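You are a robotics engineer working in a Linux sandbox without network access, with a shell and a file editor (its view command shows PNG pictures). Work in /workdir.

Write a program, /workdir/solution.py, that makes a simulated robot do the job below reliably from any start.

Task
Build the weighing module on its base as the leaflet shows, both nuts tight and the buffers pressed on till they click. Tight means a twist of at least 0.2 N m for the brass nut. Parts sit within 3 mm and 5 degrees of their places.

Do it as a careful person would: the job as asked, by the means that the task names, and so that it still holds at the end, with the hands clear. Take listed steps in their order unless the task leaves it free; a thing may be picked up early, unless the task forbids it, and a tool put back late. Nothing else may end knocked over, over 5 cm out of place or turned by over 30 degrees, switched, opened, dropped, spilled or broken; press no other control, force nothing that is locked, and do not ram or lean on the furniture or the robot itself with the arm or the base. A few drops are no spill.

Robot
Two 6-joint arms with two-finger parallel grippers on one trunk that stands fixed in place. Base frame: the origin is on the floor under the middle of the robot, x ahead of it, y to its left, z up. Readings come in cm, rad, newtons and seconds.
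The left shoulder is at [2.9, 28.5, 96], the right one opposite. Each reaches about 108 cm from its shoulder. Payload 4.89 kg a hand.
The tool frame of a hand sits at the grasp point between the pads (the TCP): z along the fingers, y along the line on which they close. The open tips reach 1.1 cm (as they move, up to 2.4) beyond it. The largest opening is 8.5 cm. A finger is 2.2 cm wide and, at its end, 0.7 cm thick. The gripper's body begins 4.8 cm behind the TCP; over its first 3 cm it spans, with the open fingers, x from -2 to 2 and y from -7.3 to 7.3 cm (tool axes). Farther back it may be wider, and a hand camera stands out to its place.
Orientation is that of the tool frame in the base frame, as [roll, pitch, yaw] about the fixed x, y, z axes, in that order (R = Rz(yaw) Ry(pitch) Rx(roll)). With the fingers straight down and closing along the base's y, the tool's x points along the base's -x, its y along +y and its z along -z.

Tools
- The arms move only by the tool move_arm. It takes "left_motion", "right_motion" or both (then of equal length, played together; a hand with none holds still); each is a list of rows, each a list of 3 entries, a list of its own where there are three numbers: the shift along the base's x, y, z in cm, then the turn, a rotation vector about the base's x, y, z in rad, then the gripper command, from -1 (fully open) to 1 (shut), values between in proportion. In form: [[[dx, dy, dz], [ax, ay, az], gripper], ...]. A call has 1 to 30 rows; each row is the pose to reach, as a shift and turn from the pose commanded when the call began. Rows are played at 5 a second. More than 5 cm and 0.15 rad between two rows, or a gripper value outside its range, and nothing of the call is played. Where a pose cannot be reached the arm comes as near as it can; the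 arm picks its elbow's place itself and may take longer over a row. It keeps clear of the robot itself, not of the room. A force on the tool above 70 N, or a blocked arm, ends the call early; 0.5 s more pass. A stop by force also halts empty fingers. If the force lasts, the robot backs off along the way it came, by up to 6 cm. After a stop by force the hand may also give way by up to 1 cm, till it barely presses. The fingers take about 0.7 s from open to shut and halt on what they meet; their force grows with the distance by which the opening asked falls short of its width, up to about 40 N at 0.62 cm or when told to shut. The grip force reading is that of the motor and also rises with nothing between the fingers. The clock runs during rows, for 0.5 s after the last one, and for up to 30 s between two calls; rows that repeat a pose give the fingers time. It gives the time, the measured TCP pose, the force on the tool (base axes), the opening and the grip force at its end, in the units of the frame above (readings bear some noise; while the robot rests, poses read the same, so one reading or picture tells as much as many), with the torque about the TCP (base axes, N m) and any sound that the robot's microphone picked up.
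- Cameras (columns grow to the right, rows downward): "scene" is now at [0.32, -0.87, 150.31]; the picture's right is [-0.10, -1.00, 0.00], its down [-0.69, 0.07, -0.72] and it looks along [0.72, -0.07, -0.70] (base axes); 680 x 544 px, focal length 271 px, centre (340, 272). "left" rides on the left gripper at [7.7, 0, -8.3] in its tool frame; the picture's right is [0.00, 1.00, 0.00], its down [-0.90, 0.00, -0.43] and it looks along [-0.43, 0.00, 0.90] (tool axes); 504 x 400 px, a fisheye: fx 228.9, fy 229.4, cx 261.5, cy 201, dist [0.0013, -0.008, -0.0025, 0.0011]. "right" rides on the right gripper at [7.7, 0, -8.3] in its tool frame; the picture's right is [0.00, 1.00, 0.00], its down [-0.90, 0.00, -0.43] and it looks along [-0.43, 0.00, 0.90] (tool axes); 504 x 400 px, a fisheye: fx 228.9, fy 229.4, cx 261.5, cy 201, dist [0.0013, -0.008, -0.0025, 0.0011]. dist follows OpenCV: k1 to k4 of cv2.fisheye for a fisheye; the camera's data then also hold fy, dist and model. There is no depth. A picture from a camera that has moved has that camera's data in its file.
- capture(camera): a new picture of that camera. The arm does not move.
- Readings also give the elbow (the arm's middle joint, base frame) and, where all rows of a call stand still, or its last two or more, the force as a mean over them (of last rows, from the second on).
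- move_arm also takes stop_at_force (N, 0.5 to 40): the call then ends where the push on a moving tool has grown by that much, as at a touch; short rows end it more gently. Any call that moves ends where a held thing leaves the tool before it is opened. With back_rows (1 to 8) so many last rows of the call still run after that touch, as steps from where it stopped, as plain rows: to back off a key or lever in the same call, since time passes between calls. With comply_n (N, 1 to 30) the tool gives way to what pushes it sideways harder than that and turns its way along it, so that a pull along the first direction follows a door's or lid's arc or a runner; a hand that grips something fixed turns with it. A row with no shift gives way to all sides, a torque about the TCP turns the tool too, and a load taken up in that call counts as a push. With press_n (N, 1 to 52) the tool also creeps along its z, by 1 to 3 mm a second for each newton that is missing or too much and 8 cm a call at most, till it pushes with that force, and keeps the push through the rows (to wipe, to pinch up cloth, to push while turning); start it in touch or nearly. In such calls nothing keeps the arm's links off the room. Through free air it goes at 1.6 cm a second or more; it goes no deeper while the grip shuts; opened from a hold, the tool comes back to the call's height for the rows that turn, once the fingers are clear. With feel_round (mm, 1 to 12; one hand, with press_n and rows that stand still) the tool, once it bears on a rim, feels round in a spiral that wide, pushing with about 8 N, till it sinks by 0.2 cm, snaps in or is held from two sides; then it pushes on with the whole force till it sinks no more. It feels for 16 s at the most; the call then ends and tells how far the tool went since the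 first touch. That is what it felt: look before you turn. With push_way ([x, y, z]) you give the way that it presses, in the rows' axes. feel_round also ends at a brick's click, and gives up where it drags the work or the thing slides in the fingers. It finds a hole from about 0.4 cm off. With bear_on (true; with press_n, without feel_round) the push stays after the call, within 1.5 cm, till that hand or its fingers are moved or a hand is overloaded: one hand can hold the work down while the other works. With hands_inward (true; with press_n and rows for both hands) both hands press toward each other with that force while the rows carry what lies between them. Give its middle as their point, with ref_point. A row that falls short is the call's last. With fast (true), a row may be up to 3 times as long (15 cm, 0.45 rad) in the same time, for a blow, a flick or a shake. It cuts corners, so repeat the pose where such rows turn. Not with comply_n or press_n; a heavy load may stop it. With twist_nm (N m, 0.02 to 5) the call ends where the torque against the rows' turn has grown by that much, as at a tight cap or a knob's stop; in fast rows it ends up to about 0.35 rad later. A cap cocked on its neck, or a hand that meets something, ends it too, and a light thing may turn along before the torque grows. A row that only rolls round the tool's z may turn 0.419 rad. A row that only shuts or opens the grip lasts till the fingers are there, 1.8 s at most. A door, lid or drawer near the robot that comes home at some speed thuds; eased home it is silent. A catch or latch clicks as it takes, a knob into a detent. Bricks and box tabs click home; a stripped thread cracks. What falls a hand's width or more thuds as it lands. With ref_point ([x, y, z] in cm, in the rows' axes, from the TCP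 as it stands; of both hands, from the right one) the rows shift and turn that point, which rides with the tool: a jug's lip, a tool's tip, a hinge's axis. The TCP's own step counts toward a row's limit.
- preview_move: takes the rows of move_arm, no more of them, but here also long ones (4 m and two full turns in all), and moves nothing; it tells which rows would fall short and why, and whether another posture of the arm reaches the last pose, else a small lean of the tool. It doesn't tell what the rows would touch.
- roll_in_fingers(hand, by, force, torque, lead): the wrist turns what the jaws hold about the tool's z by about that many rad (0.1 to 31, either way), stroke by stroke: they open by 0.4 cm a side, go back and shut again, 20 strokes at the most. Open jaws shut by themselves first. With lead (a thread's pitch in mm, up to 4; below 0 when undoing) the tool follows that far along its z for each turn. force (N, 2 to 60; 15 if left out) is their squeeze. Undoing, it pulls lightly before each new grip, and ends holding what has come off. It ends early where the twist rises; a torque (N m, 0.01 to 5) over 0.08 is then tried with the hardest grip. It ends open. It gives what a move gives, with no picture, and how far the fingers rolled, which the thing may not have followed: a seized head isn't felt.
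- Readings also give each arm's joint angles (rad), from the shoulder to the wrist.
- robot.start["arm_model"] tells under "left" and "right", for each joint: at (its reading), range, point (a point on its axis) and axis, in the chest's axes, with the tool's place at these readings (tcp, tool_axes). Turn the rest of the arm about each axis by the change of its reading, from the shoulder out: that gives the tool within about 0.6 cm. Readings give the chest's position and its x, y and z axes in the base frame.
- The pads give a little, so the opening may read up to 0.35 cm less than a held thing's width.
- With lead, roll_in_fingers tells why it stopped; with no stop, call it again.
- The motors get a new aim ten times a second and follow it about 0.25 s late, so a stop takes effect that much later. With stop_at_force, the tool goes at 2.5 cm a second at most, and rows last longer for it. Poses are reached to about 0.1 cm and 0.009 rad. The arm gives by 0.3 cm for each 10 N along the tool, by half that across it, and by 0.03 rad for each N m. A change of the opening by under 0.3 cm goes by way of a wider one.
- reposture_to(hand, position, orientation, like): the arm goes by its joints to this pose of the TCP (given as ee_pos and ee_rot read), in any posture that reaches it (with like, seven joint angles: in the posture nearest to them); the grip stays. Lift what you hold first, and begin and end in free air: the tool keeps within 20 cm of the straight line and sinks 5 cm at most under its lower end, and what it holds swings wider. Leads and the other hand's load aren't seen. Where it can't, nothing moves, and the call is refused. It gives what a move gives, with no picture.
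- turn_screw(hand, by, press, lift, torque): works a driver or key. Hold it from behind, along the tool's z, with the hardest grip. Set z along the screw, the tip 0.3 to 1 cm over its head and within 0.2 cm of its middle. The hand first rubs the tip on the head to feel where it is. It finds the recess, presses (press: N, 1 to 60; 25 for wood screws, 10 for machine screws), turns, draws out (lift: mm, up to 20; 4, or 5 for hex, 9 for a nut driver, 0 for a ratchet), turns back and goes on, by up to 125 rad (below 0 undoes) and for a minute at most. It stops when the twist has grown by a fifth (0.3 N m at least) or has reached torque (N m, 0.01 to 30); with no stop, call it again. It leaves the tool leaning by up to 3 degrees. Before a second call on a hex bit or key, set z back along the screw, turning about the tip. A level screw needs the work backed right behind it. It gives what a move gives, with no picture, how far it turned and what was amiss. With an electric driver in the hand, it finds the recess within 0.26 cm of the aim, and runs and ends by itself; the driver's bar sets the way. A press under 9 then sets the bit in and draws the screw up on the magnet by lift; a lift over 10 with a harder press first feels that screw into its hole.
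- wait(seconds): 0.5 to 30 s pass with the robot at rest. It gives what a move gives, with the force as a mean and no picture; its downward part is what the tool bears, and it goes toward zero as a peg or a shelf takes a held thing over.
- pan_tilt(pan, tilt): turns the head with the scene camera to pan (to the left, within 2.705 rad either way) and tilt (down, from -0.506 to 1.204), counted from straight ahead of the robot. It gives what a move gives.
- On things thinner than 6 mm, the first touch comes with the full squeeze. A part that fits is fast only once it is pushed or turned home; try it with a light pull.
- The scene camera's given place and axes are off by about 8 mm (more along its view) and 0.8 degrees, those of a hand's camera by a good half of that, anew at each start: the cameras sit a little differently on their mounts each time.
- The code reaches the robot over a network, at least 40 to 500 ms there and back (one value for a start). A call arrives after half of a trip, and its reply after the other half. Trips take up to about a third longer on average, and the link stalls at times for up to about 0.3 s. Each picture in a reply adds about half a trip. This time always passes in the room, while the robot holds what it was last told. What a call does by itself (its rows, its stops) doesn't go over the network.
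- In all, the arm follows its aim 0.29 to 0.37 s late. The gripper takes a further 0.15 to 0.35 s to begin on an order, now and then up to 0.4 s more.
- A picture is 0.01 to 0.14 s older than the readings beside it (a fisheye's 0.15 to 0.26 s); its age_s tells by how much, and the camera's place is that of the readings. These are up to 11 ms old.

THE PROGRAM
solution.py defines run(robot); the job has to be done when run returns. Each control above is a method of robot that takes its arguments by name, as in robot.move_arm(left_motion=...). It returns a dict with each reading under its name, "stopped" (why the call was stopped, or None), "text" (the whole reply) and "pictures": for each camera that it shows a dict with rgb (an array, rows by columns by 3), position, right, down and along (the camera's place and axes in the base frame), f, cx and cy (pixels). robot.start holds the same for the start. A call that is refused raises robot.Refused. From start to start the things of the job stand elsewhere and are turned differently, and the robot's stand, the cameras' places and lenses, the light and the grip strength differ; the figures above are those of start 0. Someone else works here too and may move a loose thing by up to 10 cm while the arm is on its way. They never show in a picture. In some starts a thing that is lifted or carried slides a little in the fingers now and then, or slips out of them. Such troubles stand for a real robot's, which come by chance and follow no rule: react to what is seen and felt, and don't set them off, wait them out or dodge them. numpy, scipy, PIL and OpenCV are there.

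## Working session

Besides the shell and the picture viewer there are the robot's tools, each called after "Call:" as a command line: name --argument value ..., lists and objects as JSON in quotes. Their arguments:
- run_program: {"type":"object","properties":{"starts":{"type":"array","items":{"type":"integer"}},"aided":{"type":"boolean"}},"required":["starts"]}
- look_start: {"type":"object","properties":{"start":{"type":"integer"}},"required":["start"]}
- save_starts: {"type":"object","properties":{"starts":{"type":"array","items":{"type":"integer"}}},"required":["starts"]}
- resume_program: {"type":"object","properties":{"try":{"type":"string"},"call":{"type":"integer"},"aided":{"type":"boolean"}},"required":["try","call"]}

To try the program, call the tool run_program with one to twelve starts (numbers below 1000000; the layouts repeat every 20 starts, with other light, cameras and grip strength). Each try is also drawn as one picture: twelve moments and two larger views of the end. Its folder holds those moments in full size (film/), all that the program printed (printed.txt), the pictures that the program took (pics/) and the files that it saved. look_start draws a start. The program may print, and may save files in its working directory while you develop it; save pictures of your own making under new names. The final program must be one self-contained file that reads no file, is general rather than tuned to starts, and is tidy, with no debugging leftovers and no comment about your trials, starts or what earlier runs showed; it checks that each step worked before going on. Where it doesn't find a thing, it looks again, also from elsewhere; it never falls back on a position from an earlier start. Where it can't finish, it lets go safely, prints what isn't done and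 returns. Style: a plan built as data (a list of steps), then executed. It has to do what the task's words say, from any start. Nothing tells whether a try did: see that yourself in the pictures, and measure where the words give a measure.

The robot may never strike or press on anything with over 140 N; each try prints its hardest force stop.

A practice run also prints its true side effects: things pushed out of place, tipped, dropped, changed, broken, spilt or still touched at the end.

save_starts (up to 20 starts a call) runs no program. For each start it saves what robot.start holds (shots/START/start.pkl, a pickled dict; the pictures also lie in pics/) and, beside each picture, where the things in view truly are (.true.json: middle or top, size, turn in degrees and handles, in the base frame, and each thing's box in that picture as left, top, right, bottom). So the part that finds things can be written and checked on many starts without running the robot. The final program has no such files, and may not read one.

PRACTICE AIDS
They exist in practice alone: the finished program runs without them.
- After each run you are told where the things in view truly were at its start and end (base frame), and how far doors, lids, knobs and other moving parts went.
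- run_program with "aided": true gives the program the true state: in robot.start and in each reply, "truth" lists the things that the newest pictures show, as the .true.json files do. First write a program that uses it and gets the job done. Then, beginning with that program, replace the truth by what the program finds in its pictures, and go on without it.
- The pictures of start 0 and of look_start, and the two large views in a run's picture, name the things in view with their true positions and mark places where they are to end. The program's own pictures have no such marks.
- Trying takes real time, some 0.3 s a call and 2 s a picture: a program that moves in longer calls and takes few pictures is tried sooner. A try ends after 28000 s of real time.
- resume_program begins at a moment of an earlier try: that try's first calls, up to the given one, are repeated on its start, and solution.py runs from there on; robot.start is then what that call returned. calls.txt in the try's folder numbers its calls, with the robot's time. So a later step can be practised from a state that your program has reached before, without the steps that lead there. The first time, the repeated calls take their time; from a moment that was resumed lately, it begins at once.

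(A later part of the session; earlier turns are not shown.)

```bash
cd /workdir/dev && ls -la && wc -l p*.py && cat p1_geom.py p2_parts.py
```

```text
total 252
drwxr-xr-x 3 agent agent  4096 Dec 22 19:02 .
drwxr-xr-x 8 agent agent  4096 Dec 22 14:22 ..
drwxr-xr-x 2 agent agent  4096 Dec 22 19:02 bak17
-rw-r--r-- 1 agent agent   573 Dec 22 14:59 build.py
-rw-r--r-- 1 agent agent   791 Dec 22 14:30 c1.py
-rw-r--r-- 1 agent agent  1592 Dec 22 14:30 c2.py
-rw-r--r-- 1 agent agent  2753 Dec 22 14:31 c3.py
-rw-r--r-- 1 agent agent  2477 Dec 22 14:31 c4.py
-rw-r--r-- 1 agent agent  1741 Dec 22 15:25 c5.py
-rw-r--r-- 1 agent agent   975 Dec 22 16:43 c6.py
-rw-r--r-- 1 agent agent  1845 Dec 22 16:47 c7.py
-rw-r--r-- 1 agent agent  3637 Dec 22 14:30 calib0.py
-rw-r--r-- 1 agent agent  1482 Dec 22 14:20 cam.py
-rw-r--r-- 1 agent agent  1444 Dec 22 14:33 col.py
-rw-r--r-- 1 agent agent  7293 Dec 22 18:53 devtail.py
-rw-r--r-- 1 agent agent  2208 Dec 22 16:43 dims.py
-rw-r--r-- 1 agent agent   617 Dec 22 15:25 e1.py
-rw-r--r-- 1 agent agent   750 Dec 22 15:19 e2.py
-rw-r--r-- 1 agent agent   771 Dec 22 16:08 e3.py
-rw-r--r-- 1 agent agent   295 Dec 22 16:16 e4.py
-rw-r--r-- 1 agent agent   844 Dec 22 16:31 e5.py
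-rw-r--r-- 1 agent agent   637 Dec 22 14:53 layouts.py
-rwxr-xr-x 1 agent agent   549 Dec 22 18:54 lg.sh
-rw-r--r-- 1 agent agent  1823 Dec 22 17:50 lib.py
-rwxr-xr-x 1 agent agent   561 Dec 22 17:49 log.sh
-rw-r--r-- 1 agent agent  1507 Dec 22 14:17 motion0.py
-rw-r--r-- 1 agent agent  7826 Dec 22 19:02 p1_geom.py
-rw-r--r-- 1 agent agent  7706 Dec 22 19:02 p2_parts.py
-rw-r--r-- 1 agent agent 23513 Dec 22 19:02 p3_vision.py
-rw-r--r-- 1 agent agent  6368 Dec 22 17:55 p4_arm.py
-rw-r--r-- 1 agent agent  8227 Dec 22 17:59 p5_bench.py
-rw-r--r-- 1 agent agent 11522 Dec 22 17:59 p6_plan.py
-rw-r--r-- 1 agent agent 23775 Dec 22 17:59 p7_job.py
-rw-r--r-- 1 agent agent   399 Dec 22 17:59 p8_run.py
-rw-r--r-- 1 agent agent   595 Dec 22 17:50 show.py
-rw-r--r-- 1 agent agent  1513 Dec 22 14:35 t1.py
-rw-r--r-- 1 agent agent   507 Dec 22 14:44 t2.py
-rw-r--r-- 1 agent agent  1447 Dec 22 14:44 t3.py
-rw-r--r-- 1 agent agent  1953 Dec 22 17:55 t4.py
-rw-r--r-- 1 agent agent  1074 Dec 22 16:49 t5.py
-rw-r--r-- 1 agent agent   842 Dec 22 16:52 t6.py
-rw-r--r-- 1 agent agent   602 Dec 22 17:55 t7.py
-rw-r--r-- 1 agent agent  1806 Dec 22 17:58 t8.py
-rw-r--r-- 1 agent agent   226 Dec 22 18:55 t9.py
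-rw-r--r-- 1 agent agent   660 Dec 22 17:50 zoom.py
  208 p1_geom.py
  181 p2_parts.py
  444 p3_vision.py
  137 p4_arm.py
  156 p5_bench.py
  233 p6_plan.py
  479 p7_job.py
    9 p8_run.py
 1847 total
import contextlib
import copy
import functools
import itertools
import math
from dataclasses import dataclass

import cv2
import numpy as np
from scipy.ndimage import gaussian_filter
from scipy.spatial.transform import Rotation

# ----------------------------------------------------------------------------
# Frames (4 x 4 matrices, lengths in cm)
# ----------------------------------------------------------------------------


def frame(shift=(0, 0, 0), turn=(0, 0, 0)):
    """A pose from a shift and a rotation vector."""
    pose = np.eye(4)
    pose[:3, :3] = cv2.Rodrigues(np.array(turn, float))[0]
    pose[:3, 3] = shift
    return pose


def flat(x, y, z, yaw=0.0):
    return frame((x, y, z), (0, 0, yaw))


def inverse(pose):
    out = np.eye(4)
    out[:3, :3] = pose[:3, :3].T
    out[:3, 3] = -pose[:3, :3].T @ pose[:3, 3]
    return out


def apply(pose, points):
    return np.asarray(points, float) @ pose[:3, :3].T + pose[:3, 3]


def shifted(pose, dx=0.0, dy=0.0, dz=0.0):
    return frame((dx, dy, dz)) @ pose


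def about(pivot, change, pose):
    """The pose after a change that is given in the pivot's frame."""
    return pivot @ change @ inverse(pivot) @ pose


def turn_between(a, b):
    return Rotation.from_matrix(b[:3, :3] @ a[:3, :3].T).as_rotvec()


def blend(a, b, share):
    """The pose that lies that share of the way from a to b."""
    pose = frame(turn=share * turn_between(a, b)) @ a
    pose[:3, 3] = a[:3, 3] + share * (b[:3, 3] - a[:3, 3])
    return pose


def yaw_of(pose):
    return math.atan2(pose[1, 0] - pose[0, 1], pose[0, 0] + pose[1, 1])


def tilt_of(pose):
    return math.acos(np.clip(pose[2, 2], -1, 1))


def wrap(angle, period=2 * math.pi):
    return (angle + period / 2) % period - period / 2


def norm(vector):
    return float(np.linalg.norm(vector))


FINGERS_DOWN = frame(turn=(0, math.pi, 0))


def tool_pose(point, yaw=0.0, lean=0.0):
    """Fingers down at `point`, swung away from the hand's camera by `lean`."""
    return flat(*point, yaw) @ frame(turn=(0, -lean, 0)) @ FINGERS_DOWN


# ----------------------------------------------------------------------------
# Shapes: solids that hide things, and edges that show in a picture
# ----------------------------------------------------------------------------


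def ring(count):
    angles = np.linspace(0, 2 * math.pi, count, endpoint=False)
    return np.c_[np.cos(angles), np.sin(angles), np.zeros(count)]


class Shape:
    STEP = 0.16

    def __init__(self):
        self.boxes, self.rounds = [], []
        self.points, self.tangents = np.zeros((0, 3)), np.zeros((0, 3))

    def _add(self, points, tangents):
        self.points = np.vstack([self.points, points])
        self.tangents = np.vstack([self.tangents, tangents])
        return self

    def line(self, a, b, step=STEP):
        a, b = np.array(a, float), np.array(b, float)
        length = norm(b - a)
        along = np.linspace(0.15, length - 0.15, max(2, int(length / step))) / length
        return self._add(a + along[:, None] * (b - a), np.tile((b - a) / length, (len(along), 1)))

    def face(self, corners, step=STEP):
        for a, b in zip(corners, corners[1:] + corners[:1]):
            self.line(a, b, step)
        return self

    def loop(self, corners, z, step=STEP):
        return self.face([(*corner, z) for corner in corners], step)

    def prism(self, corners, z0, z1, step=STEP):
        for corner in corners:
            self.line((*corner, z0), (*corner, z1), step)
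        return self.loop(corners, z0, step).loop(corners, z1, step)

    def circle(self, x, y, z, r):
        outward = ring(max(20, int(50 * r)))
        return self._add((x, y, z) + r * outward, np.cross((0, 0, 1), outward))

    def box(self, x0, x1, y0, y1, z0, z1):
        self.boxes.append((np.array([x0, y0, z0], float), np.array([x1, y1, z1], float)))
        return self

    def round(self, x, y, z0, z1, r0, r1=None):
        self.rounds.append((x, y, z0, z1, r0, r0 if r1 is None else r1))
        return self

    def edges(self, eye):
        """Points and tangents of the fixed edges and of the outlines seen from `eye`."""
        points, tangents = [self.points], [self.tangents]
        for x, y, z0, z1, r0, r1 in self.rounds:
            away = math.hypot(eye[0] - x, eye[1] - y)
            cosine = (r0 + (r1 - r0) * (eye[2] - z0) / (z1 - z0)) / max(away, 1e-6)
            if abs(cosine) > 0.7 or z1 - z0 < 0.4:
                continue
            along = np.linspace(0.1, 0.9, 10)[:, None]
            for side in (-1, 1):
                a = math.atan2(eye[1] - y, eye[0] - x) + side * math.acos(cosine)
                foot = np.array([x + r0 * math.cos(a), y + r0 * math.sin(a), z0])
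                top = np.array([x + r1 * math.cos(a), y + r1 * math.sin(a), z1])
                points.append(foot + along * (top - foot))
                tangents.append(np.tile((top - foot) / norm(top - foot), (len(along), 1)))
        return np.vstack(points), np.vstack(tangents)

    def hides(self, eye, points, grow=-0.02):
        """Which of the points lie behind a solid, seen from `eye`."""
        way = points - eye
        way[np.abs(way) < 1e-9] = 1e-9
        hidden = np.zeros(len(points), bool)
        for low, high in self.boxes:
            a, b = (low - grow - eye) / way, (high + grow - eye) / way
            enter, leave = np.minimum(a, b).max(1), np.maximum(a, b).min(1)
            hidden |= (enter < leave) & (enter < 1) & (leave > 0)
        for x, y, z0, z1, r0, r1 in self.rounds:
            off = eye[:2] - (x, y)
            square = (way[:, :2] ** 2).sum(1)
            middle = -(way[:, :2] @ off) / square
            spread = middle ** 2 - (off @ off - (min(r0, r1) + grow) ** 2) / square
            half = np.sqrt(np.maximum(spread, 0))
            a, b = (z0 - grow - eye[2]) / way[:, 2], (z1 + grow - eye[2]) / way[:, 2]
            enter = np.maximum(middle - half, np.minimum(a, b))
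            leave = np.minimum(middle + half, np.maximum(a, b))
            hidden |= (enter < leave) & (enter < 1) & (leave > 0)
        return hidden

    def contains(self, points, margin, or_under=False):
        """Which of the points lie in a solid, or within `margin` of one."""
        inside, floor = np.zeros(len(points), bool), margin + (99 if or_under else 0)
        for low, high in self.boxes:
            inside |= (points < high + margin).all(1) & (points > low - (margin, margin, floor)).all(1)
        for x, y, z0, z1, r0, r1 in self.rounds:
            near = np.hypot(points[:, 0] - x, points[:, 1] - y) < max(r0, r1) + margin
            inside |= near & (points[:, 2] < z1 + margin) & (points[:, 2] > z0 - floor)
        return inside

    def surface(self, step):
        """Points along the edges of the boxes and round the round solids."""
        clouds = []
        for low, high in self.boxes:
            spans = [np.linspace(a, b, max(2, math.ceil((b - a) / step) + 1)) for a, b in zip(low, high)]
            cloud = np.stack(np.meshgrid(*spans, indexing="ij"), -1).reshape(-1, 3)
            clouds.append(cloud[((cloud == low) | (cloud == high)).sum(1) >= 2])
        for x, y, z0, z1, r0, r1 in self.rounds:
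            for share in np.linspace(0, 1, math.ceil((z1 - z0) / step) + 1):
                clouds.append((x, y, z0 + share * (z1 - z0)) + (r0 + share * (r1 - r0)) * ring(16 if r0 > 0.5 else 6))
        return np.vstack(clouds)

    def bounds(self):
        corners = [corner for box in self.boxes for corner in box]
        for x, y, z0, z1, r0, r1 in self.rounds:
            corners += [(x - max(r0, r1), y - max(r0, r1), z0), (x + max(r0, r1), y + max(r0, r1), z1)]
        return np.min(corners, 0), np.max(corners, 0)


def rectangle(half_x, half_y):
    return [(-half_x, -half_y), (half_x, -half_y), (half_x, half_y), (-half_x, half_y)]


# ----------------------------------------------------------------------------
# The parts. Each has its foot at z = 0 and its length along x.
# ----------------------------------------------------------------------------

PIN, HOLE = 0.3, 0.34
PLATE = 1.4    # height of the base's top face
CORNERS = [(x, y) for x in (5.0, -5.0) for y in (4.5, -4.5)]


@dataclass(frozen=True)
class Grip:
    """A place to hold a standing part: the pads lie along `yaw`, `width` apart, their tips at height `z`."""
    x: float
    y: float
    z: float
    yaw: float
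    width: float
    cost: float = 0.0
    for_fitting: bool = True    # near enough to the holes to push the part home


def grips_all_round(z, width):
    return [Grip(0, 0, z, yaw, width) for yaw in np.arange(0, math.pi - 0.01, math.pi / 10)]


@dataclass(frozen=True)
class Look:
    """What to go by in a picture. Of a shiny part, only the face that is turned up shows in the part's colour."""
    edges: Shape
    outline: Shape
    up: tuple = (0, 0, 0)


@dataclass(eq=False)
class Kind:
    name: str
    colour: str
    looks: list
    period: float                # turn about z that changes nothing; 0 if round
    grips: list = ()
    waist: float = 0.5           # height of the middle of the faces that the grips take
    flat_grips: list = ()        # x, y and thickness of places to pinch foot and top
    holes: tuple = (0, 0, 0)     # midway between the holes that take the pins

    def __post_init__(self):
        self.shape = self.looks[0].edges
        self.surface = self.shape.surface(0.8)
        self.low, self.high = self.shape.bounds()
        self.middle = (self.low + self.high) / 2
        self.radius = norm(self.high[:2])

    def look(self, pose):
        return max(self.looks, key=lambda look: pose[2, :3] @ look.up)


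def slab(half_x, half_y, z0, z1, step=Shape.STEP):
    return Shape().prism(rectangle(half_x, half_y), z0, z1, step).box(-half_x, half_x, -half_y, half_y, z0, z1)


def base_kind():
    shape = slab(10.5, 6.5, 0.4, PLATE, 0.3)
    shape.round(-7.2, 0, PLATE, 5.5, PIN).round(-5.0, 0, PLATE, 3.9, PIN).round(3.2, 0, PLATE, 2.3, 0.65)
    return Kind("base", "slate", [Look(shape, slab(10.5, 6.5, 0.4, PLATE, 0.3))], 2 * math.pi)


def spacer_kind():
    shape = slab(2.2, 1.5, 0, 1.0).circle(-1.1, 0, 1.0, HOLE).circle(1.1, 0, 1.0, HOLE)
    grips = [Grip(0, 0, 0.18, 0, 3.0), Grip(0, 0, 0.18, math.pi / 2, 4.4, 0.3)]
    return Kind("spacer block", "blue", [Look(shape, shape)], math.pi, grips, flat_grips=[(0, 0.5, 1.0), (0, -0.5, 1.0)])


def cell_kind():
    def look(up, across):
        middle = np.array([0, 1.5 * up[1], 1.1 + 1.1 * up[2]])
        corners = [middle + (x, 0, 0) + side * np.array(across) for x, side in rectangle(6.7, 1)]
        edges = Shape().face(corners).box(-6.7, 6.7, -1.5, 1.5, 0, 2.2).round(3.0, 0, 2.2, 3.7, PIN).round(5.2, 0, 2.2, 5.1, PIN)
        if up[2]:
            edges.circle(-5.2, 0, middle[2], HOLE).circle(-3.0, 0, middle[2], HOLE).loop(rectangle(1.6, 1.2), 2.35)
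        skin = np.array(corners + [corners[0] - 0.01 * np.array(up)])
        return Look(edges, Shape().face(corners).box(*np.c_[skin.min(0), skin.max(0)].ravel()), up)

    looks = [look((0, 0, side), (0, 1.5, 0)) for side in (1, -1)] + [look((0, side, 0), (0, 0, 1.1)) for side in (1, -1)]
    grips = [Grip(x, 0, 0.3, 0, 3.0, abs(x) / 4, x < -3) for x in (0, -2, 2, -4.1, 4.1)]
    return Kind("load cell", "steel", looks, 2 * math.pi, grips, 1.1, [(0, 0, 2.35), (-2.9, 0, 2.2)], (-4.1, 0, 0))


def nut_kind():
    shape = Shape().round(0, 0, 0.55, 1.6, 1.325).round(0, 0, 0, 0.39, 0.6)
    shape.circle(0, 0, 0.55, 1.325).circle(0, 0, 1.6, 1.325).circle(0, 0, 1.6, 0.32).circle(0, 0, 0, 0.6).circle(0, 0, 0, 0.32)
    return Kind("brass nut", "brass", [Look(shape, shape)], 0, grips_all_round(0.35, 2.65), 1.075, [(0, 0, 1.6)])


def carrier_kind():
    half = [(-5.8, -5.4), (-4.2, -5.4), (-4.2, -1.5), (4.2, -1.5), (4.2, -5.4), (5.8, -5.4)]
    corners = half + [(-x, -y) for x, y in half]
    shape, outline = Shape(), Shape()
    for body in (shape, outline):
        body.prism(corners, 0, 1.0, 0.22).box(-5.8, 5.8, -1.5, 1.5, 0, 1.0)
        body.box(-5.8, -4.2, -5.4, 5.4, 0, 1.0).box(4.2, 5.8, -5.4, 5.4, 0, 1.0)
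    for x in (-2.2, 0, 2.2):
        shape.circle(x, 0, 1.0, HOLE)
    for x, y in CORNERS:
        shape.round(x, y, 1.0, 1.9, PIN)
    by_arms = [Grip(x, y * 0.65, 0.18, math.pi / 2, 1.6, 2.0, False) for x, y in CORNERS]
    flat_grips = [(x, 0, 1.0) for x in (-5, 0, 5)]
    return Kind("pan carrier", "red", [Look(shape, outline)], math.pi, [Grip(0, 0, 0.18, 0, 3.0)] + by_arms, flat_grips=flat_grips)


def buffer_kind():
    shape = Shape().round(0, 0, 0, 2.1, 0.89).round(0, 0, 2.1, 3.1, 0.54, 0.21)
    shape.circle(0, 0, 0, 0.89).circle(0, 0, 2.1, 0.89).circle(0, 0, 3.1, 0.21)
    return Kind("pan buffer", "black", [Look(shape, shape)], 0, grips_all_round(0.5, 1.78), 1.1, [(0, 0, 3.1)])


def pan_kind():
    shape = Shape().loop(rectangle(7, 6), 2.0, 0.3).loop(rectangle(6.7, 5.7), 2.0, 0.3).box(-7, 7, -6, 6, 0, 0.5)
    for side in (-1, 1):
        shape.box(*sorted((6.7 * side, 7 * side)), -6, 6, 0, 2.0).box(-7, 7, *sorted((5.7 * side, 6 * side)), 0, 2.0)
    for x, y in CORNERS:
        shape.circle(x, y, 0.5, 0.58)
    rim = Shape().loop(rectangle(7, 6), 2.0, 0.3).box(-7, 7, -6, 6, 1.99, 2.0)
    by_walls = [Grip(0, y, 0.72, 0, 0.3) for y in (-5.85, 5.85)] + [Grip(x, 0, 0.72, math.pi / 2, 0.3, 0.2) for x in (-6.85, 6.85)]
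    flat_grips = [(grip.x, grip.y, 2.0) for grip in by_walls]
    return Kind("weighing pan", "steel", [Look(shape, rim, (0, 0, 1))], math.pi, by_walls, 1.2, flat_grips)


BASE, SPACER, CELL, NUT = base_kind(), spacer_kind(), cell_kind(), nut_kind()
CARRIER, BUFFER, PAN = carrier_kind(), buffer_kind(), pan_kind()
LOOSE_KINDS = (PAN, CELL, CARRIER, SPACER, NUT, BUFFER)


@dataclass(eq=False)
class Part:
    kind: Kind
    pose: np.ndarray
    score: float = 1.0
    fallen: bool = False    # it does not simply stand on the bench

    @property
    def centre(self):
        return apply(self.pose, self.kind.middle)

    def covers(self, point):
        """Whether the part takes up that place, seen from above."""
        above, below = apply(inverse(self.pose), [(*point[:2], 999), (*point[:2], 0)])
        return bool(self.kind.shape.hides(above, below[None], 0.4)[0])

    def is_near(self, points, margin):
        """Which of the points lie within `margin` of the part, or under it where it is level."""
        size, centre = norm(self.kind.high - self.kind.middle) + margin, self.centre
        near = (np.abs(points[:, :2] - centre[:2]) < size).all(1) & (points[:, 2] < centre[2] + size)
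        if near.any():
            near[near] = self.kind.shape.contains(apply(inverse(self.pose), points[near]), margin, tilt_of(self.pose) < 0.3)
        return near


def distance(a, b):
    return math.hypot(a[0] - b[0], a[1] - b[1])


# ----------------------------------------------------------------------------
# The gripper, in the tool frame
# ----------------------------------------------------------------------------

FULL_OPENING = 8.5


def tip_reach(opening):
    """How far the fingertips reach beyond the TCP; they swing on an arc."""
    return 0.95 * math.sqrt(5.7 ** 2 - (opening / 2 - 0.55) ** 2) - 3.01


def finger_shape(opening):
    tip, shape = tip_reach(opening), Shape()
    for side in (-1, 1):
        for half_x, y0, y1, z0, z1 in ((1.1, 0, 0.75, 3.75, 0), (0.8, 0.7, 1.5, 4, 0.8), (1.9, 0.2, 2.6, 7, 3.2)):
            span = sorted((side * (opening / 2 + y0), side * (opening / 2 + y1)))
            shape.box(-half_x, half_x, *span, tip - z0, tip - z1)
    return shape
```

```bash
cd /workdir/dev && cat p3_vision.py
```

```text
# ----------------------------------------------------------------------------
# Pictures
# ----------------------------------------------------------------------------


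def ramp(value, low, high):
    return np.clip((value - low) / (high - low), 0, 1)


def sample(image, pixels, mode=cv2.INTER_LINEAR):
    pixels = pixels.astype(np.float32)
    if pixels.ndim == 2:
        return sample(image, pixels[:, None], mode)[:, 0]
    return cv2.remap(image, pixels[..., 0], pixels[..., 1], mode, borderMode=cv2.BORDER_REPLICATE)


def picture_pose(picture):
    axes = np.stack([picture["right"], picture["down"], picture["along"]], 1)
    return frame(picture["position"], Rotation.from_matrix(axes).as_rotvec())


class Camera:
    """A hand's camera: its given mount, the correction of that mount, and the bench's hue in it."""

    def __init__(self, picture, tool):
        self.mount, self.count = np.eye(4), 0
        self.correction = np.eye(4)
        self.hue = None
        self.note_mount(picture, tool)

    def note_mount(self, picture, tool):
        """Average the given mount over the pictures, as each reading bears some noise."""
        self.count += 1
        self.mount = blend(self.mount, inverse(tool) @ picture_pose(picture), 1 / self.count)


class View:
    """A fisheye picture, its colours divided by that of the bench."""

    LAST_CLEAR_ROW = 288

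    def __init__(self, picture, camera, opening, bench_points):
        self.lens, self.camera, self.fingers = picture, camera, finger_shape(opening)
        self.given = picture_pose(picture)
        self.tool = self.given @ inverse(camera.mount)
        rgb = cv2.GaussianBlur(np.asarray(picture["rgb"], np.float32), (0, 0), 0.6)
        self.image = rgb / self._bench_colour(rgb, bench_points)
        logs = np.log(cv2.GaussianBlur(self.image, (0, 0), 0.6) + 0.05)
        self.redness, self.blueness = logs[..., 0] - logs[..., 1], logs[..., 2] - logs[..., 1]
        self.lightness = logs.mean(2)
        self.maps = {}

    def _bench_colour(self, rgb, bench_points):
        colours = sample(rgb, self.pixels(bench_points[self.shows(bench_points)].reshape(-1, 3))) + 1
        hues = np.log(colours[:, [0, 2]] / colours[:, 1:2])
        hue = np.median(hues, 0) if self.camera.hue is None else self.camera.hue
        alike = np.ones(len(hues), bool)
        for width in (0.09, 0.06, 0.04):
            near = np.linalg.norm(hues - hue, axis=1) < width
            if near.sum() >= 10:
                alike, hue = near, np.median(hues[near], 0)
        self.camera.hue = hue
        return (np.median(colours[alike, 1]) * np.exp([hue[0], 0, hue[1]])).astype(np.float32)

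    @property
    def pose(self):
        return self.given @ self.camera.correction

    def project(self, points):
        """Pixels of points that are given in the camera's frame."""
        x, y, z = points[..., 0], points[..., 1], points[..., 2]
        off_axis = np.hypot(x, y) + 1e-9
        angle = np.arctan2(off_axis, z)
        k, a2 = self.lens["dist"], angle * angle
        scale = angle * (1 + a2 * (k[0] + a2 * (k[1] + a2 * (k[2] + a2 * k[3])))) / off_axis
        return np.stack([self.lens["cx"] + self.lens["f"] * scale * x, self.lens["cy"] + self.lens["fy"] * scale * y], -1)

    def pixels(self, points):
        return self.project(apply(inverse(self.pose), points))

    def shows(self, points, others=(), grown=-0.02):
        """Which points are in the picture and behind neither the fingers nor the other parts."""
        u, v = self.pixels(points).T
        clear = (v > 5) & (v < self.LAST_CLEAR_ROW) & (np.hypot(u - self.lens["cx"], v - self.lens["cy"]) < 232)
        for shape, pose, grow in [(self.fingers, self.tool, 0.12)] + [(p.kind.shape, p.pose, grown) for p in others]:
            into = inverse(pose)
            clear &= ~shape.hides(apply(into, self.pose[:3, 3]), apply(into, points), grow)
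        return clear

    def tint(self, colour):
        """For each pixel, from 0 to 1, how much it is of that colour."""
        if colour not in self.maps:
            red, blue, light = self.redness, self.blueness, self.lightness
            pale = (1 - ramp(np.abs(red - blue), 0.3, 0.55)) * (1 - ramp(red - 0.1, 0.25, 0.5))
            self.maps[colour] = {
                "bench": lambda: (1 - ramp(np.hypot(red, blue), 0.05, 0.1)) * ramp(light, -0.9, -0.65),
                "blue": lambda: ramp(blue - red, 0.3, 0.7),
                "red": lambda: ramp(red + 0.5 * blue, 0.3, 0.7) * ramp(red - blue, 0.2, 0.4),
                "brass": lambda: ramp(0.3 * red - blue, 0.15, 0.6) * (1 - ramp(red + 0.7 * blue, 0.2, 0.5)),
                "black": lambda: ramp(-light, 0.6, 1.1) * pale,
                "steel": lambda: ramp(red + 0.3 * blue, 0.03, 0.1) * pale * ramp(light, -1.15, -0.85),
                "slate": lambda: ramp(blue, 0.04, 0.13) * ramp(-light, 0.1, 0.35) * pale,
            }[colour]().astype(np.float32)
        return self.maps[colour]


# ----------------------------------------------------------------------------
# Fitting a part's edges to pictures
# ----------------------------------------------------------------------------


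@dataclass
class Edges:
    """Edge points of a part as one picture would show them."""
    points: np.ndarray
    pixels: np.ndarray
    normals: np.ndarray     # across the edge in the picture; outward on the outline
    outer: np.ndarray
    share: float            # of the part's edge points, those that nothing else hides


def expected_edges(view, shape, pose, others):
    to_camera = inverse(view.pose) @ pose
    eye = inverse(to_camera)[:3, 3]
    points, tangents = shape.edges(eye)
    front = ~shape.hides(eye, points)
    points, tangents = points[front], tangents[front]
    shown = view.shows(apply(pose, points), others)
    points, tangents = points[shown], tangents[shown]
    side = np.cross(points - eye, tangents)
    side *= 0.04 / (np.linalg.norm(side, axis=1, keepdims=True) + 1e-9)
    this, that = (shape.hides(eye, eye + 3 * (points + way - eye), 0) for way in (side, -side))
    side[this] *= -1
    pixels = view.project(apply(to_camera, points))
    along = view.project(apply(to_camera, points + 0.05 * tangents)) - pixels
    normals = along[:, ::-1] * (-1, 1) / (np.linalg.norm(along, axis=1, keepdims=True) + 1e-9)
    normals[((view.project(apply(to_camera, points + side)) - pixels) * normals).sum(1) < 0] *= -1
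    return Edges(points, pixels, normals, this != that, shown.mean() if len(shown) else 0.0)


def find_steps(image, edges, reach, falling):
    """Across each edge point: where the picture changes most within `reach` pixels, and how strongly."""
    steps = np.arange(-reach - 1, reach + 1.01, 0.5)
    line = edges.pixels[:, None] + steps[None, :, None] * edges.normals[:, None]
    beside = (edges.normals[:, ::-1] * (-1, 1))[:, None]
    profile = sum(sample(image, line + k * beside, cv2.INTER_CUBIC) for k in (-0.8, 0, 0.8)) / 3
    change = profile[:, :-2] - profile[:, 2:]
    if not falling:
        change = np.linalg.norm(change, axis=2) / np.sqrt(profile[:, 1:-1].mean(2) + 0.1)
    before, here, after = change[:, :-2], change[:, 1:-1], change[:, 2:]
    steps = steps[2:-2]
    peaks = np.where((here >= before) & (here >= after), here, 0) * np.exp(-0.5 * (steps / reach) ** 2)
    rows, best = np.arange(len(peaks)), peaks.argmax(1)
    before, here, after = before[rows, best], here[rows, best], after[rows, best]
    offset = steps[best] + 0.25 * (before - after) / np.minimum(before - 2 * here + after, -1e-6)
    return offset, np.where(peaks[rows, best] > 0, here, 0)


def crowded(edges):
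    """Inner edge points that run too close beside another edge to be told from it."""
    apart = edges.pixels[None] - edges.pixels[:, None]
    across = np.abs((apart * edges.normals[:, None]).sum(2))
    close = (across > 0.7) & (across < 2.6) & (np.linalg.norm(apart, axis=2) < 4)
    return (close & (np.abs(edges.normals @ edges.normals.T) > 0.95)).any(1) & ~edges.outer


def match_edges(view, kind, pose, others, reach, by_colour):
    """The part's edge points, where the picture has them, their normals and their weights."""
    look = kind.look(pose)
    edges = expected_edges(view, look.outline if by_colour or kind is BASE else look.edges, pose, others)
    if len(edges.points) < 4:
        return np.zeros((0, 3)), np.zeros((0, 2)), np.zeros((0, 2)), np.zeros(0)
    offset, strength = find_steps(view.tint(kind.colour) if by_colour else view.image, edges, reach, by_colour)
    weight = ramp(strength, 0.05, 0.2) if by_colour else ramp(strength, 0.025, 0.1)
    use = edges.outer if by_colour or kind in (BASE, BUFFER) else ~crowded(edges)
    found = edges.pixels + offset[:, None] * edges.normals
    return edges.points[use], found[use], edges.normals[use], weight[use]


COARSE = ((9, True), (6, True), (3.5, True), (2, False), (1.5, False))
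FINE = ((3, False), (2, False), (1.5, False), (1.5, False))


def fit(views, kind, arrange, spread, stages, others=()):
    """Parameters x, within about `spread` of zero, for which the kind's edges match the views.

    arrange(x) gives the part's pose; it may also adjust the cameras.
    """
    x, prior = np.zeros(len(spread)), np.diag(1 / np.square(spread))
    for reach, by_colour in stages:
        pose = arrange(x)
        matches = [match_edges(view, kind, pose, others, reach, by_colour) for view in views]
        weight = np.concatenate([match[3] for match in matches])

        def misfit(x):
            pose = arrange(x)
            return np.concatenate([((view.project(apply(inverse(view.pose) @ pose, points)) - found) * normals).sum(1)
                                   for view, (points, found, normals, _) in zip(views, matches)])

        error = misfit(x)
        slope = np.stack([(misfit(x + 1e-5 * unit) - error) / 1e-5 for unit in np.eye(len(x))], 1)
        step = np.zeros(len(x))
        for width in (1.0, 0.5, 0.3, 0.3):
            trust = (weight / (1 + ((error + slope @ step) / (width * reach)) ** 2))[:, None] * slope
            step = -np.linalg.solve(trust.T @ slope + prior, trust.T @ error + prior @ x)
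        x = x + step
    return arrange(x)


def agreement(view, kind, pose, others=()):
    """From 0 to 1, how well the picture bears out the part at that pose; and the share of it in sight."""
    edges = expected_edges(view, kind.look(pose).outline, pose, others)
    if edges.outer.sum() < 8:
        return 0.0, 0.0
    pixels, normals = edges.pixels[edges.outer], edges.normals[edges.outer]
    tint = view.tint(kind.colour)
    colour = np.clip(sample(tint, pixels - 2.2 * normals) - 0.7 * sample(tint, pixels + 2.2 * normals), 0, 1).mean()
    points, found, _, weight = match_edges(view, kind, pose, others, 2.5, False)
    off = np.linalg.norm(found - view.pixels(apply(pose, points)), axis=1)
    edge = (weight * np.exp(-0.5 * (off / 0.9) ** 2)).sum() / max(len(off), 1)
    return math.sqrt(colour * edge), edges.share


def bench_around(view, kind, pose, others):
    """The share of the bench's colour just outside the part's outline."""
    edges = expected_edges(view, kind.shape, pose, others)
    scale = view.lens["f"] / norm(pose[:3, 3] - view.pose[:3, 3])
    around = (edges.pixels + (2 + 0.5 * scale) * edges.normals)[edges.outer]
    return float(sample(view.tint("bench"), around).mean()) if len(around) else 0.0


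def fit_standing(views, kind, pose, others=(), stages=COARSE, slide=1.0):
    """The pose of a part that may have slid and turned on what it stands on."""
    pivot = frame(apply(pose, kind.middle))
    upright_round = kind.period == 0 and abs(pose[2, 2]) > 0.99
    spread = (slide, slide, 1e-6 if upright_round else 0.2 * slide)
    return fit(views, kind, lambda x: about(pivot, flat(x[0], x[1], 0, x[2]), pose), spread, stages, others)


def fit_free(views, kind, pose, others):
    """The pose of a part that may also sit high or askew."""
    pivot, tilt = frame(apply(pose, kind.middle)), 0.03 if kind.radius > 3 else 0.003
    spread = (0.4, 0.4, 0.4, tilt, tilt, 0.1 if kind.period else 1e-6)
    poses = [fit(views, kind, lambda x: about(pivot, frame(x[:3], x[3:]), pose), spread, stages, others) for stages in (FINE, COARSE)]
    return max(poses, key=lambda pose: sum(agreement(view, kind, pose, others)[0] for view in views))


def fit_held(view, held, width):
    """Where the picture has the part in the fingers, which may have slid or swung between the pads."""
    kind, start = held.kind, view.tool @ held.pose
    pads = view.tool @ frame((0, 0, tip_reach(width) - 0.8))

    def best(starts, spread, stages):
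        poses = [fit([view], kind, lambda x: about(pads, frame(x[:3], x[3:]), pose), spread, each) for pose in starts for each in stages]
        return max(((agreement(view, kind, pose)[0], pose) for pose in poses), key=lambda pair: pair[0])

    firm_score, firm = best([start], (0.3, 0.03, 0.03, 0.003, 0.005, 0.01), (FINE, COARSE))
    slides = [frame((x, 0, z), (0, swing, 0)) for x, z, swing in ((0, 0.6, 0), (0.6, 0.3, 0), (-0.6, 0.3, 0), (0, 0.2, 0.2), (0, 0.2, -0.2))]
    loose_spread = (0.5, 0.03, 0.5, 0.003, 0.2, 0.01)
    score, loose = max(best([firm], loose_spread, [FINE]), best([about(pads, slide, start) for slide in slides], loose_spread, [COARSE + FINE[2:]]),
                       key=lambda pair: pair[0])
    ends = np.array([kind.low, kind.high]) if kind.period else np.array([(0, 0, 0), (0, 0, kind.high[2])])
    slid = np.linalg.norm(apply(loose, ends) - apply(firm, ends), axis=1).max() > 0.25 and score > firm_score + 0.02
    return (loose, score) if slid else (firm, firm_score)


# ----------------------------------------------------------------------------
# Finding parts on the bench
# ----------------------------------------------------------------------------

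GRID = 0.2


def grid_points(x0, x1, y0, y1, z, step):
    x, y = np.meshgrid(np.arange(x0, x1 + 1e-6, step), np.arange(y0, y1 + 1e-6, step), indexing="ij")
    return np.stack([x, y, np.full_like(x, z)], -1)


def footprint_kernel(outline, yaw):
    """Positive over what the outline covers from above, negative on a ring round that."""
    half = GRID * math.ceil((norm(outline.bounds()[1][:2]) + 1.0) / GRID)
    points = grid_points(-half, half, -half, half, -1, GRID)
    inside = outline.hides(np.array([0, 0, 1e4]), apply(flat(0, 0, 0, -yaw), points.reshape(-1, 3)), 0).reshape(points.shape[:2])
    around = (cv2.distanceTransform(np.uint8(~inside), cv2.DIST_L2, 3) * GRID < 1.0) & ~inside
    return (inside / inside.sum() - 0.8 * around / around.sum()).astype(np.float32)


def candidates(view, kind, level, region, others):
    """Poses at which the picture, laid onto the bench, has a patch of the kind's colour and form."""
    outline = kind.looks[0].outline
    points = grid_points(*region, level + np.mean(outline.bounds(), 0)[2], GRID)
    shown = view.shows(points.reshape(-1, 3), others).reshape(points.shape[:2])
    tint = sample(view.tint(kind.colour), view.pixels(points)) * shown.astype(np.float32)
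    if tint.max() < 0.5:
        return []
    yaws = np.arange(0, math.pi, math.pi / 18) if kind.period else [0.0]
    scores = np.stack([cv2.filter2D(tint, -1, footprint_kernel(outline, yaw), borderType=cv2.BORDER_CONSTANT) for yaw in yaws])
    best, found = scores.max(0), []
    while best.max() > 0.35 and len(found) < 8:
        i, j = np.unravel_index(best.argmax(), best.shape)
        found.append(flat(*points[i, j, :2], level, yaws[scores[:, i, j].argmax()]))
        best[np.linalg.norm(points[..., :2] - points[i, j, :2], axis=2) < max(kind.radius, 1.6)] = 0
    return found


def marks_match(view, pose, others):
    """How much of the load cell's holes and pins the picture has where this pose puts them."""
    points, found, _, weight = match_edges(view, CELL, pose, others, 2, False)
    marks = np.linalg.norm(points[:, None] - CELL.look(pose).outline.points, axis=2).min(1, initial=9) > 0.35
    marks &= np.abs(points[:, 0]) > 2
    off = np.linalg.norm(found - view.pixels(apply(pose, points)), axis=1)
    return (weight * np.exp(-0.5 * off ** 2))[marks].sum() / max(marks.sum(), 1)


def hole_darkness(view, pose, others):
    """How much darker than the face round them the picture is where this pose puts the load cell's holes."""
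    up, darkness = CELL.look(pose).up[2], []
    for x in (-5.2, -3.0) if up else ():
        inside, around = (apply(pose, (x, 0, 1.1 + 1.1 * up) + radius * ring(12)) for radius in (0.17, 0.75))
        if view.shows(around, others).all():
            darkness.append(np.median(sample(view.lightness, view.pixels(around))) - sample(view.lightness, view.pixels(inside)).mean())
    return float(np.clip(np.mean(darkness), 0, 1)) if darkness else 0.25


def rate(view, kind, pose, others):
    """How sure a sighting is, and the share of the part that is in sight. Only its marks tell the load cell's ends apart."""
    score, share = agreement(view, kind, pose, others)
    if kind is CELL:
        score = 0.75 * score + 0.45 * marks_match(view, pose, others) + 0.25 * (hole_darkness(view, pose, others) - 0.25)
    return score, share


def detect(view, kind, level, region, others=()):
    """The parts of a kind that the picture shows standing on the bench, in a region (x0, x1, y0, y1)."""
    parts = []
    for pose in candidates(view, kind, level, region, others):
        for turn in (0, kind.period / 2) if kind in (CELL, PAN) else (0,):
            fitted = fit_standing([view], kind, pose @ flat(0, 0, 0, turn), others)
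            score, share = rate(view, kind, fitted, others)
            if score > (0.45 if kind.period else 0.55) and share > 0.6 and bench_around(view, kind, fitted, others) > 0.5:
                parts.append(Part(kind, fitted, score))
    kept = []
    for part in sorted(parts, key=lambda part: -part.score):
        if all(distance(part.centre, other.centre) > 1.1 * kind.high[1] + 0.5 + 2 * (kind is CELL) for other in kept):
            kept.append(part)
    return kept


# ----------------------------------------------------------------------------
# Finding a part that lies anyhow, from several pictures
# ----------------------------------------------------------------------------

VOXEL = 0.35


def colour_hull(views, colour, points, others):
    """For each point, from 0 to 1, how far all pictures allow that something unknown of that colour is there."""
    def tint_at(view, points):
        tint = view.tint(colour)
        u, v = np.rint(view.pixels(points)).astype(int).T
        return tint[np.clip(v, 0, tint.shape[0] - 1), np.clip(u, 0, tint.shape[1] - 1)]

    hull, witnesses = np.float32(sum(tint_at(view, points) for view in views) > 0.8), np.zeros(len(points))
    for view in views:
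        left, eye = np.flatnonzero(hull), view.pose[:3, 3]
        shown, tint = view.shows(points[left], others), tint_at(view, points[left])
        unexplained = view.shows(eye + 3 * (points[left] - eye), [other for other in others if other.kind.colour == colour], 0.15)
        hull[left] *= np.where(shown, ramp(tint, 0.1, 0.6), 1)
        witnesses[left] += shown * unexplained * tint
    return hull * ramp(witnesses, 0.3, 1.6)


def poses_in_hull(hull, corner, look, count=1500):
    """Poses that put the look's outline inside the hull, the best first; found by climbing from random starts."""
    dice, centre = np.random.default_rng(0), np.mean(look.outline.bounds(), 0)
    spokes = look.outline.points[::max(1, len(look.outline.points) // 70)] - centre
    spokes *= 1 - 0.25 / np.linalg.norm(spokes, axis=1, keepdims=True)
    field = np.pad(gaussian_filter(hull, 0.6) + 0.5 * gaussian_filter(hull, 3), 1)

    def fill(turns, places):
        matrices = turns.as_matrix()
        cells = np.rint((spokes @ matrices.transpose(0, 2, 1) + places[:, None] - corner) / VOXEL).astype(int) + 1
        turned_away = np.maximum(0.65 * norm(look.up) - matrices[:, 2] @ look.up, 0)
        return field[tuple(np.clip(cells, 0, np.array(field.shape) - 1).transpose(2, 0, 1))].mean(1) - 2 * turned_away

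    cells = np.argwhere(hull > 0.4)
    turns, places = Rotation.from_quat(dice.normal(size=(count, 4))), corner + VOXEL * dice.choice(cells, count)
    scores = fill(turns, places)
    for size in np.geomspace(0.6, 0.04, 60):
        new_turns = Rotation.from_rotvec(size * dice.normal(size=(count, 3))) * turns
        new_places = places + 0.25 * size * np.abs(spokes).max() * dice.normal(size=(count, 3))
        new_scores = fill(new_turns, new_places)
        better = (new_scores > scores)[:, None]
        turns = Rotation.from_quat(np.where(better, new_turns.as_quat(), turns.as_quat()))
        places, scores = np.where(better, new_places, places), np.maximum(new_scores, scores)
    return [frame(places[k], turns[k].as_rotvec()) @ frame(-centre) for k in np.argsort(-scores)[:count // 2] if scores[k] > 0.25]


def plainest(kind, pose):
    """Of the poses that the part's form cannot tell apart, the one that is turned the least."""
    if kind is SPACER and pose[2, 2] < 0:
        return about(pose @ frame(kind.middle), frame(turn=(math.pi, 0, 0)), pose)
    if kind.period == 0:
        return flat(*pose[:3, 3], math.atan2(pose[1, 2], pose[0, 2])) @ frame(turn=(0, tilt_of(pose), 0))
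    return pose


def unlike(kind, poses, count):
    """The first so many of the poses that differ from each other, and only a few at any one place."""
    def apart(a, b):
        turned = abs(a[:3, 0] @ b[:3, 0]) if kind.period == math.pi else a[:3, 0] @ b[:3, 0] if kind.period else 1
        return norm(apply(a, kind.middle) - apply(b, kind.middle)), min(turned, a[:3, 2] @ b[:3, 2])

    kept = []
    for pose in (plainest(kind, pose) for pose in poses):
        gaps = [apart(pose, other) for other in kept]
        if not any(shift < 1.2 and cosine > 0.9 for shift, cosine in gaps) and sum(shift < 2.5 for shift, _ in gaps) < count / 2:
            kept.append(pose)
        if len(kept) == count:
            break
    return kept


def locate(views, kind, level, region, others):
    """A part of the kind, other than the known ones, that the pictures show in the region; None if there is none."""
    corner = np.array([region[0], region[2], level + 0.1])
    size = np.ceil(np.array([region[1] - region[0], region[3] - region[2], 10 + kind.radius]) / VOXEL).astype(int)
    hull = colour_hull(views, kind.colour, corner + VOXEL * np.indices(size).reshape(3, -1).T, others).reshape(size)
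    if (hull > 0.4).sum() < 20:
        return None

    def settle(pose):
        pivot = frame(apply(pose, kind.middle))
        pose = fit(views, kind, lambda x: about(pivot, frame(x[:3], x[3:]), pose), (1, 1, 1, 0.4, 0.4, 0.4), COARSE + FINE[2:], others)
        scores, shares = np.transpose([rate(view, kind, pose, others) for view in views])
        points = apply(pose, kind.surface)
        sunk = points[:, 2].min() < level - 0.4 or any(other.is_near(points, -0.4).any() for other in others if other.kind is BASE)
        return Part(kind, plainest(kind, pose), scores @ shares / max(shares.sum(), 1.3) - 0.3 * sunk, True)

    starts = [pose for look in kind.looks for pose in unlike(kind, poses_in_hull(hull, corner, look), 24 // len(kind.looks))]
    part = max(map(settle, starts), key=lambda part: part.score, default=None)
    if part and tilt_of(part.pose) < 0.13 and abs(part.pose[2, 3] - level) < 0.35:
        part.pose, part.fallen = fit_standing(views, kind, flat(*part.pose[:2, 3], level, yaw_of(part.pose)), others, FINE), False
    return part
```

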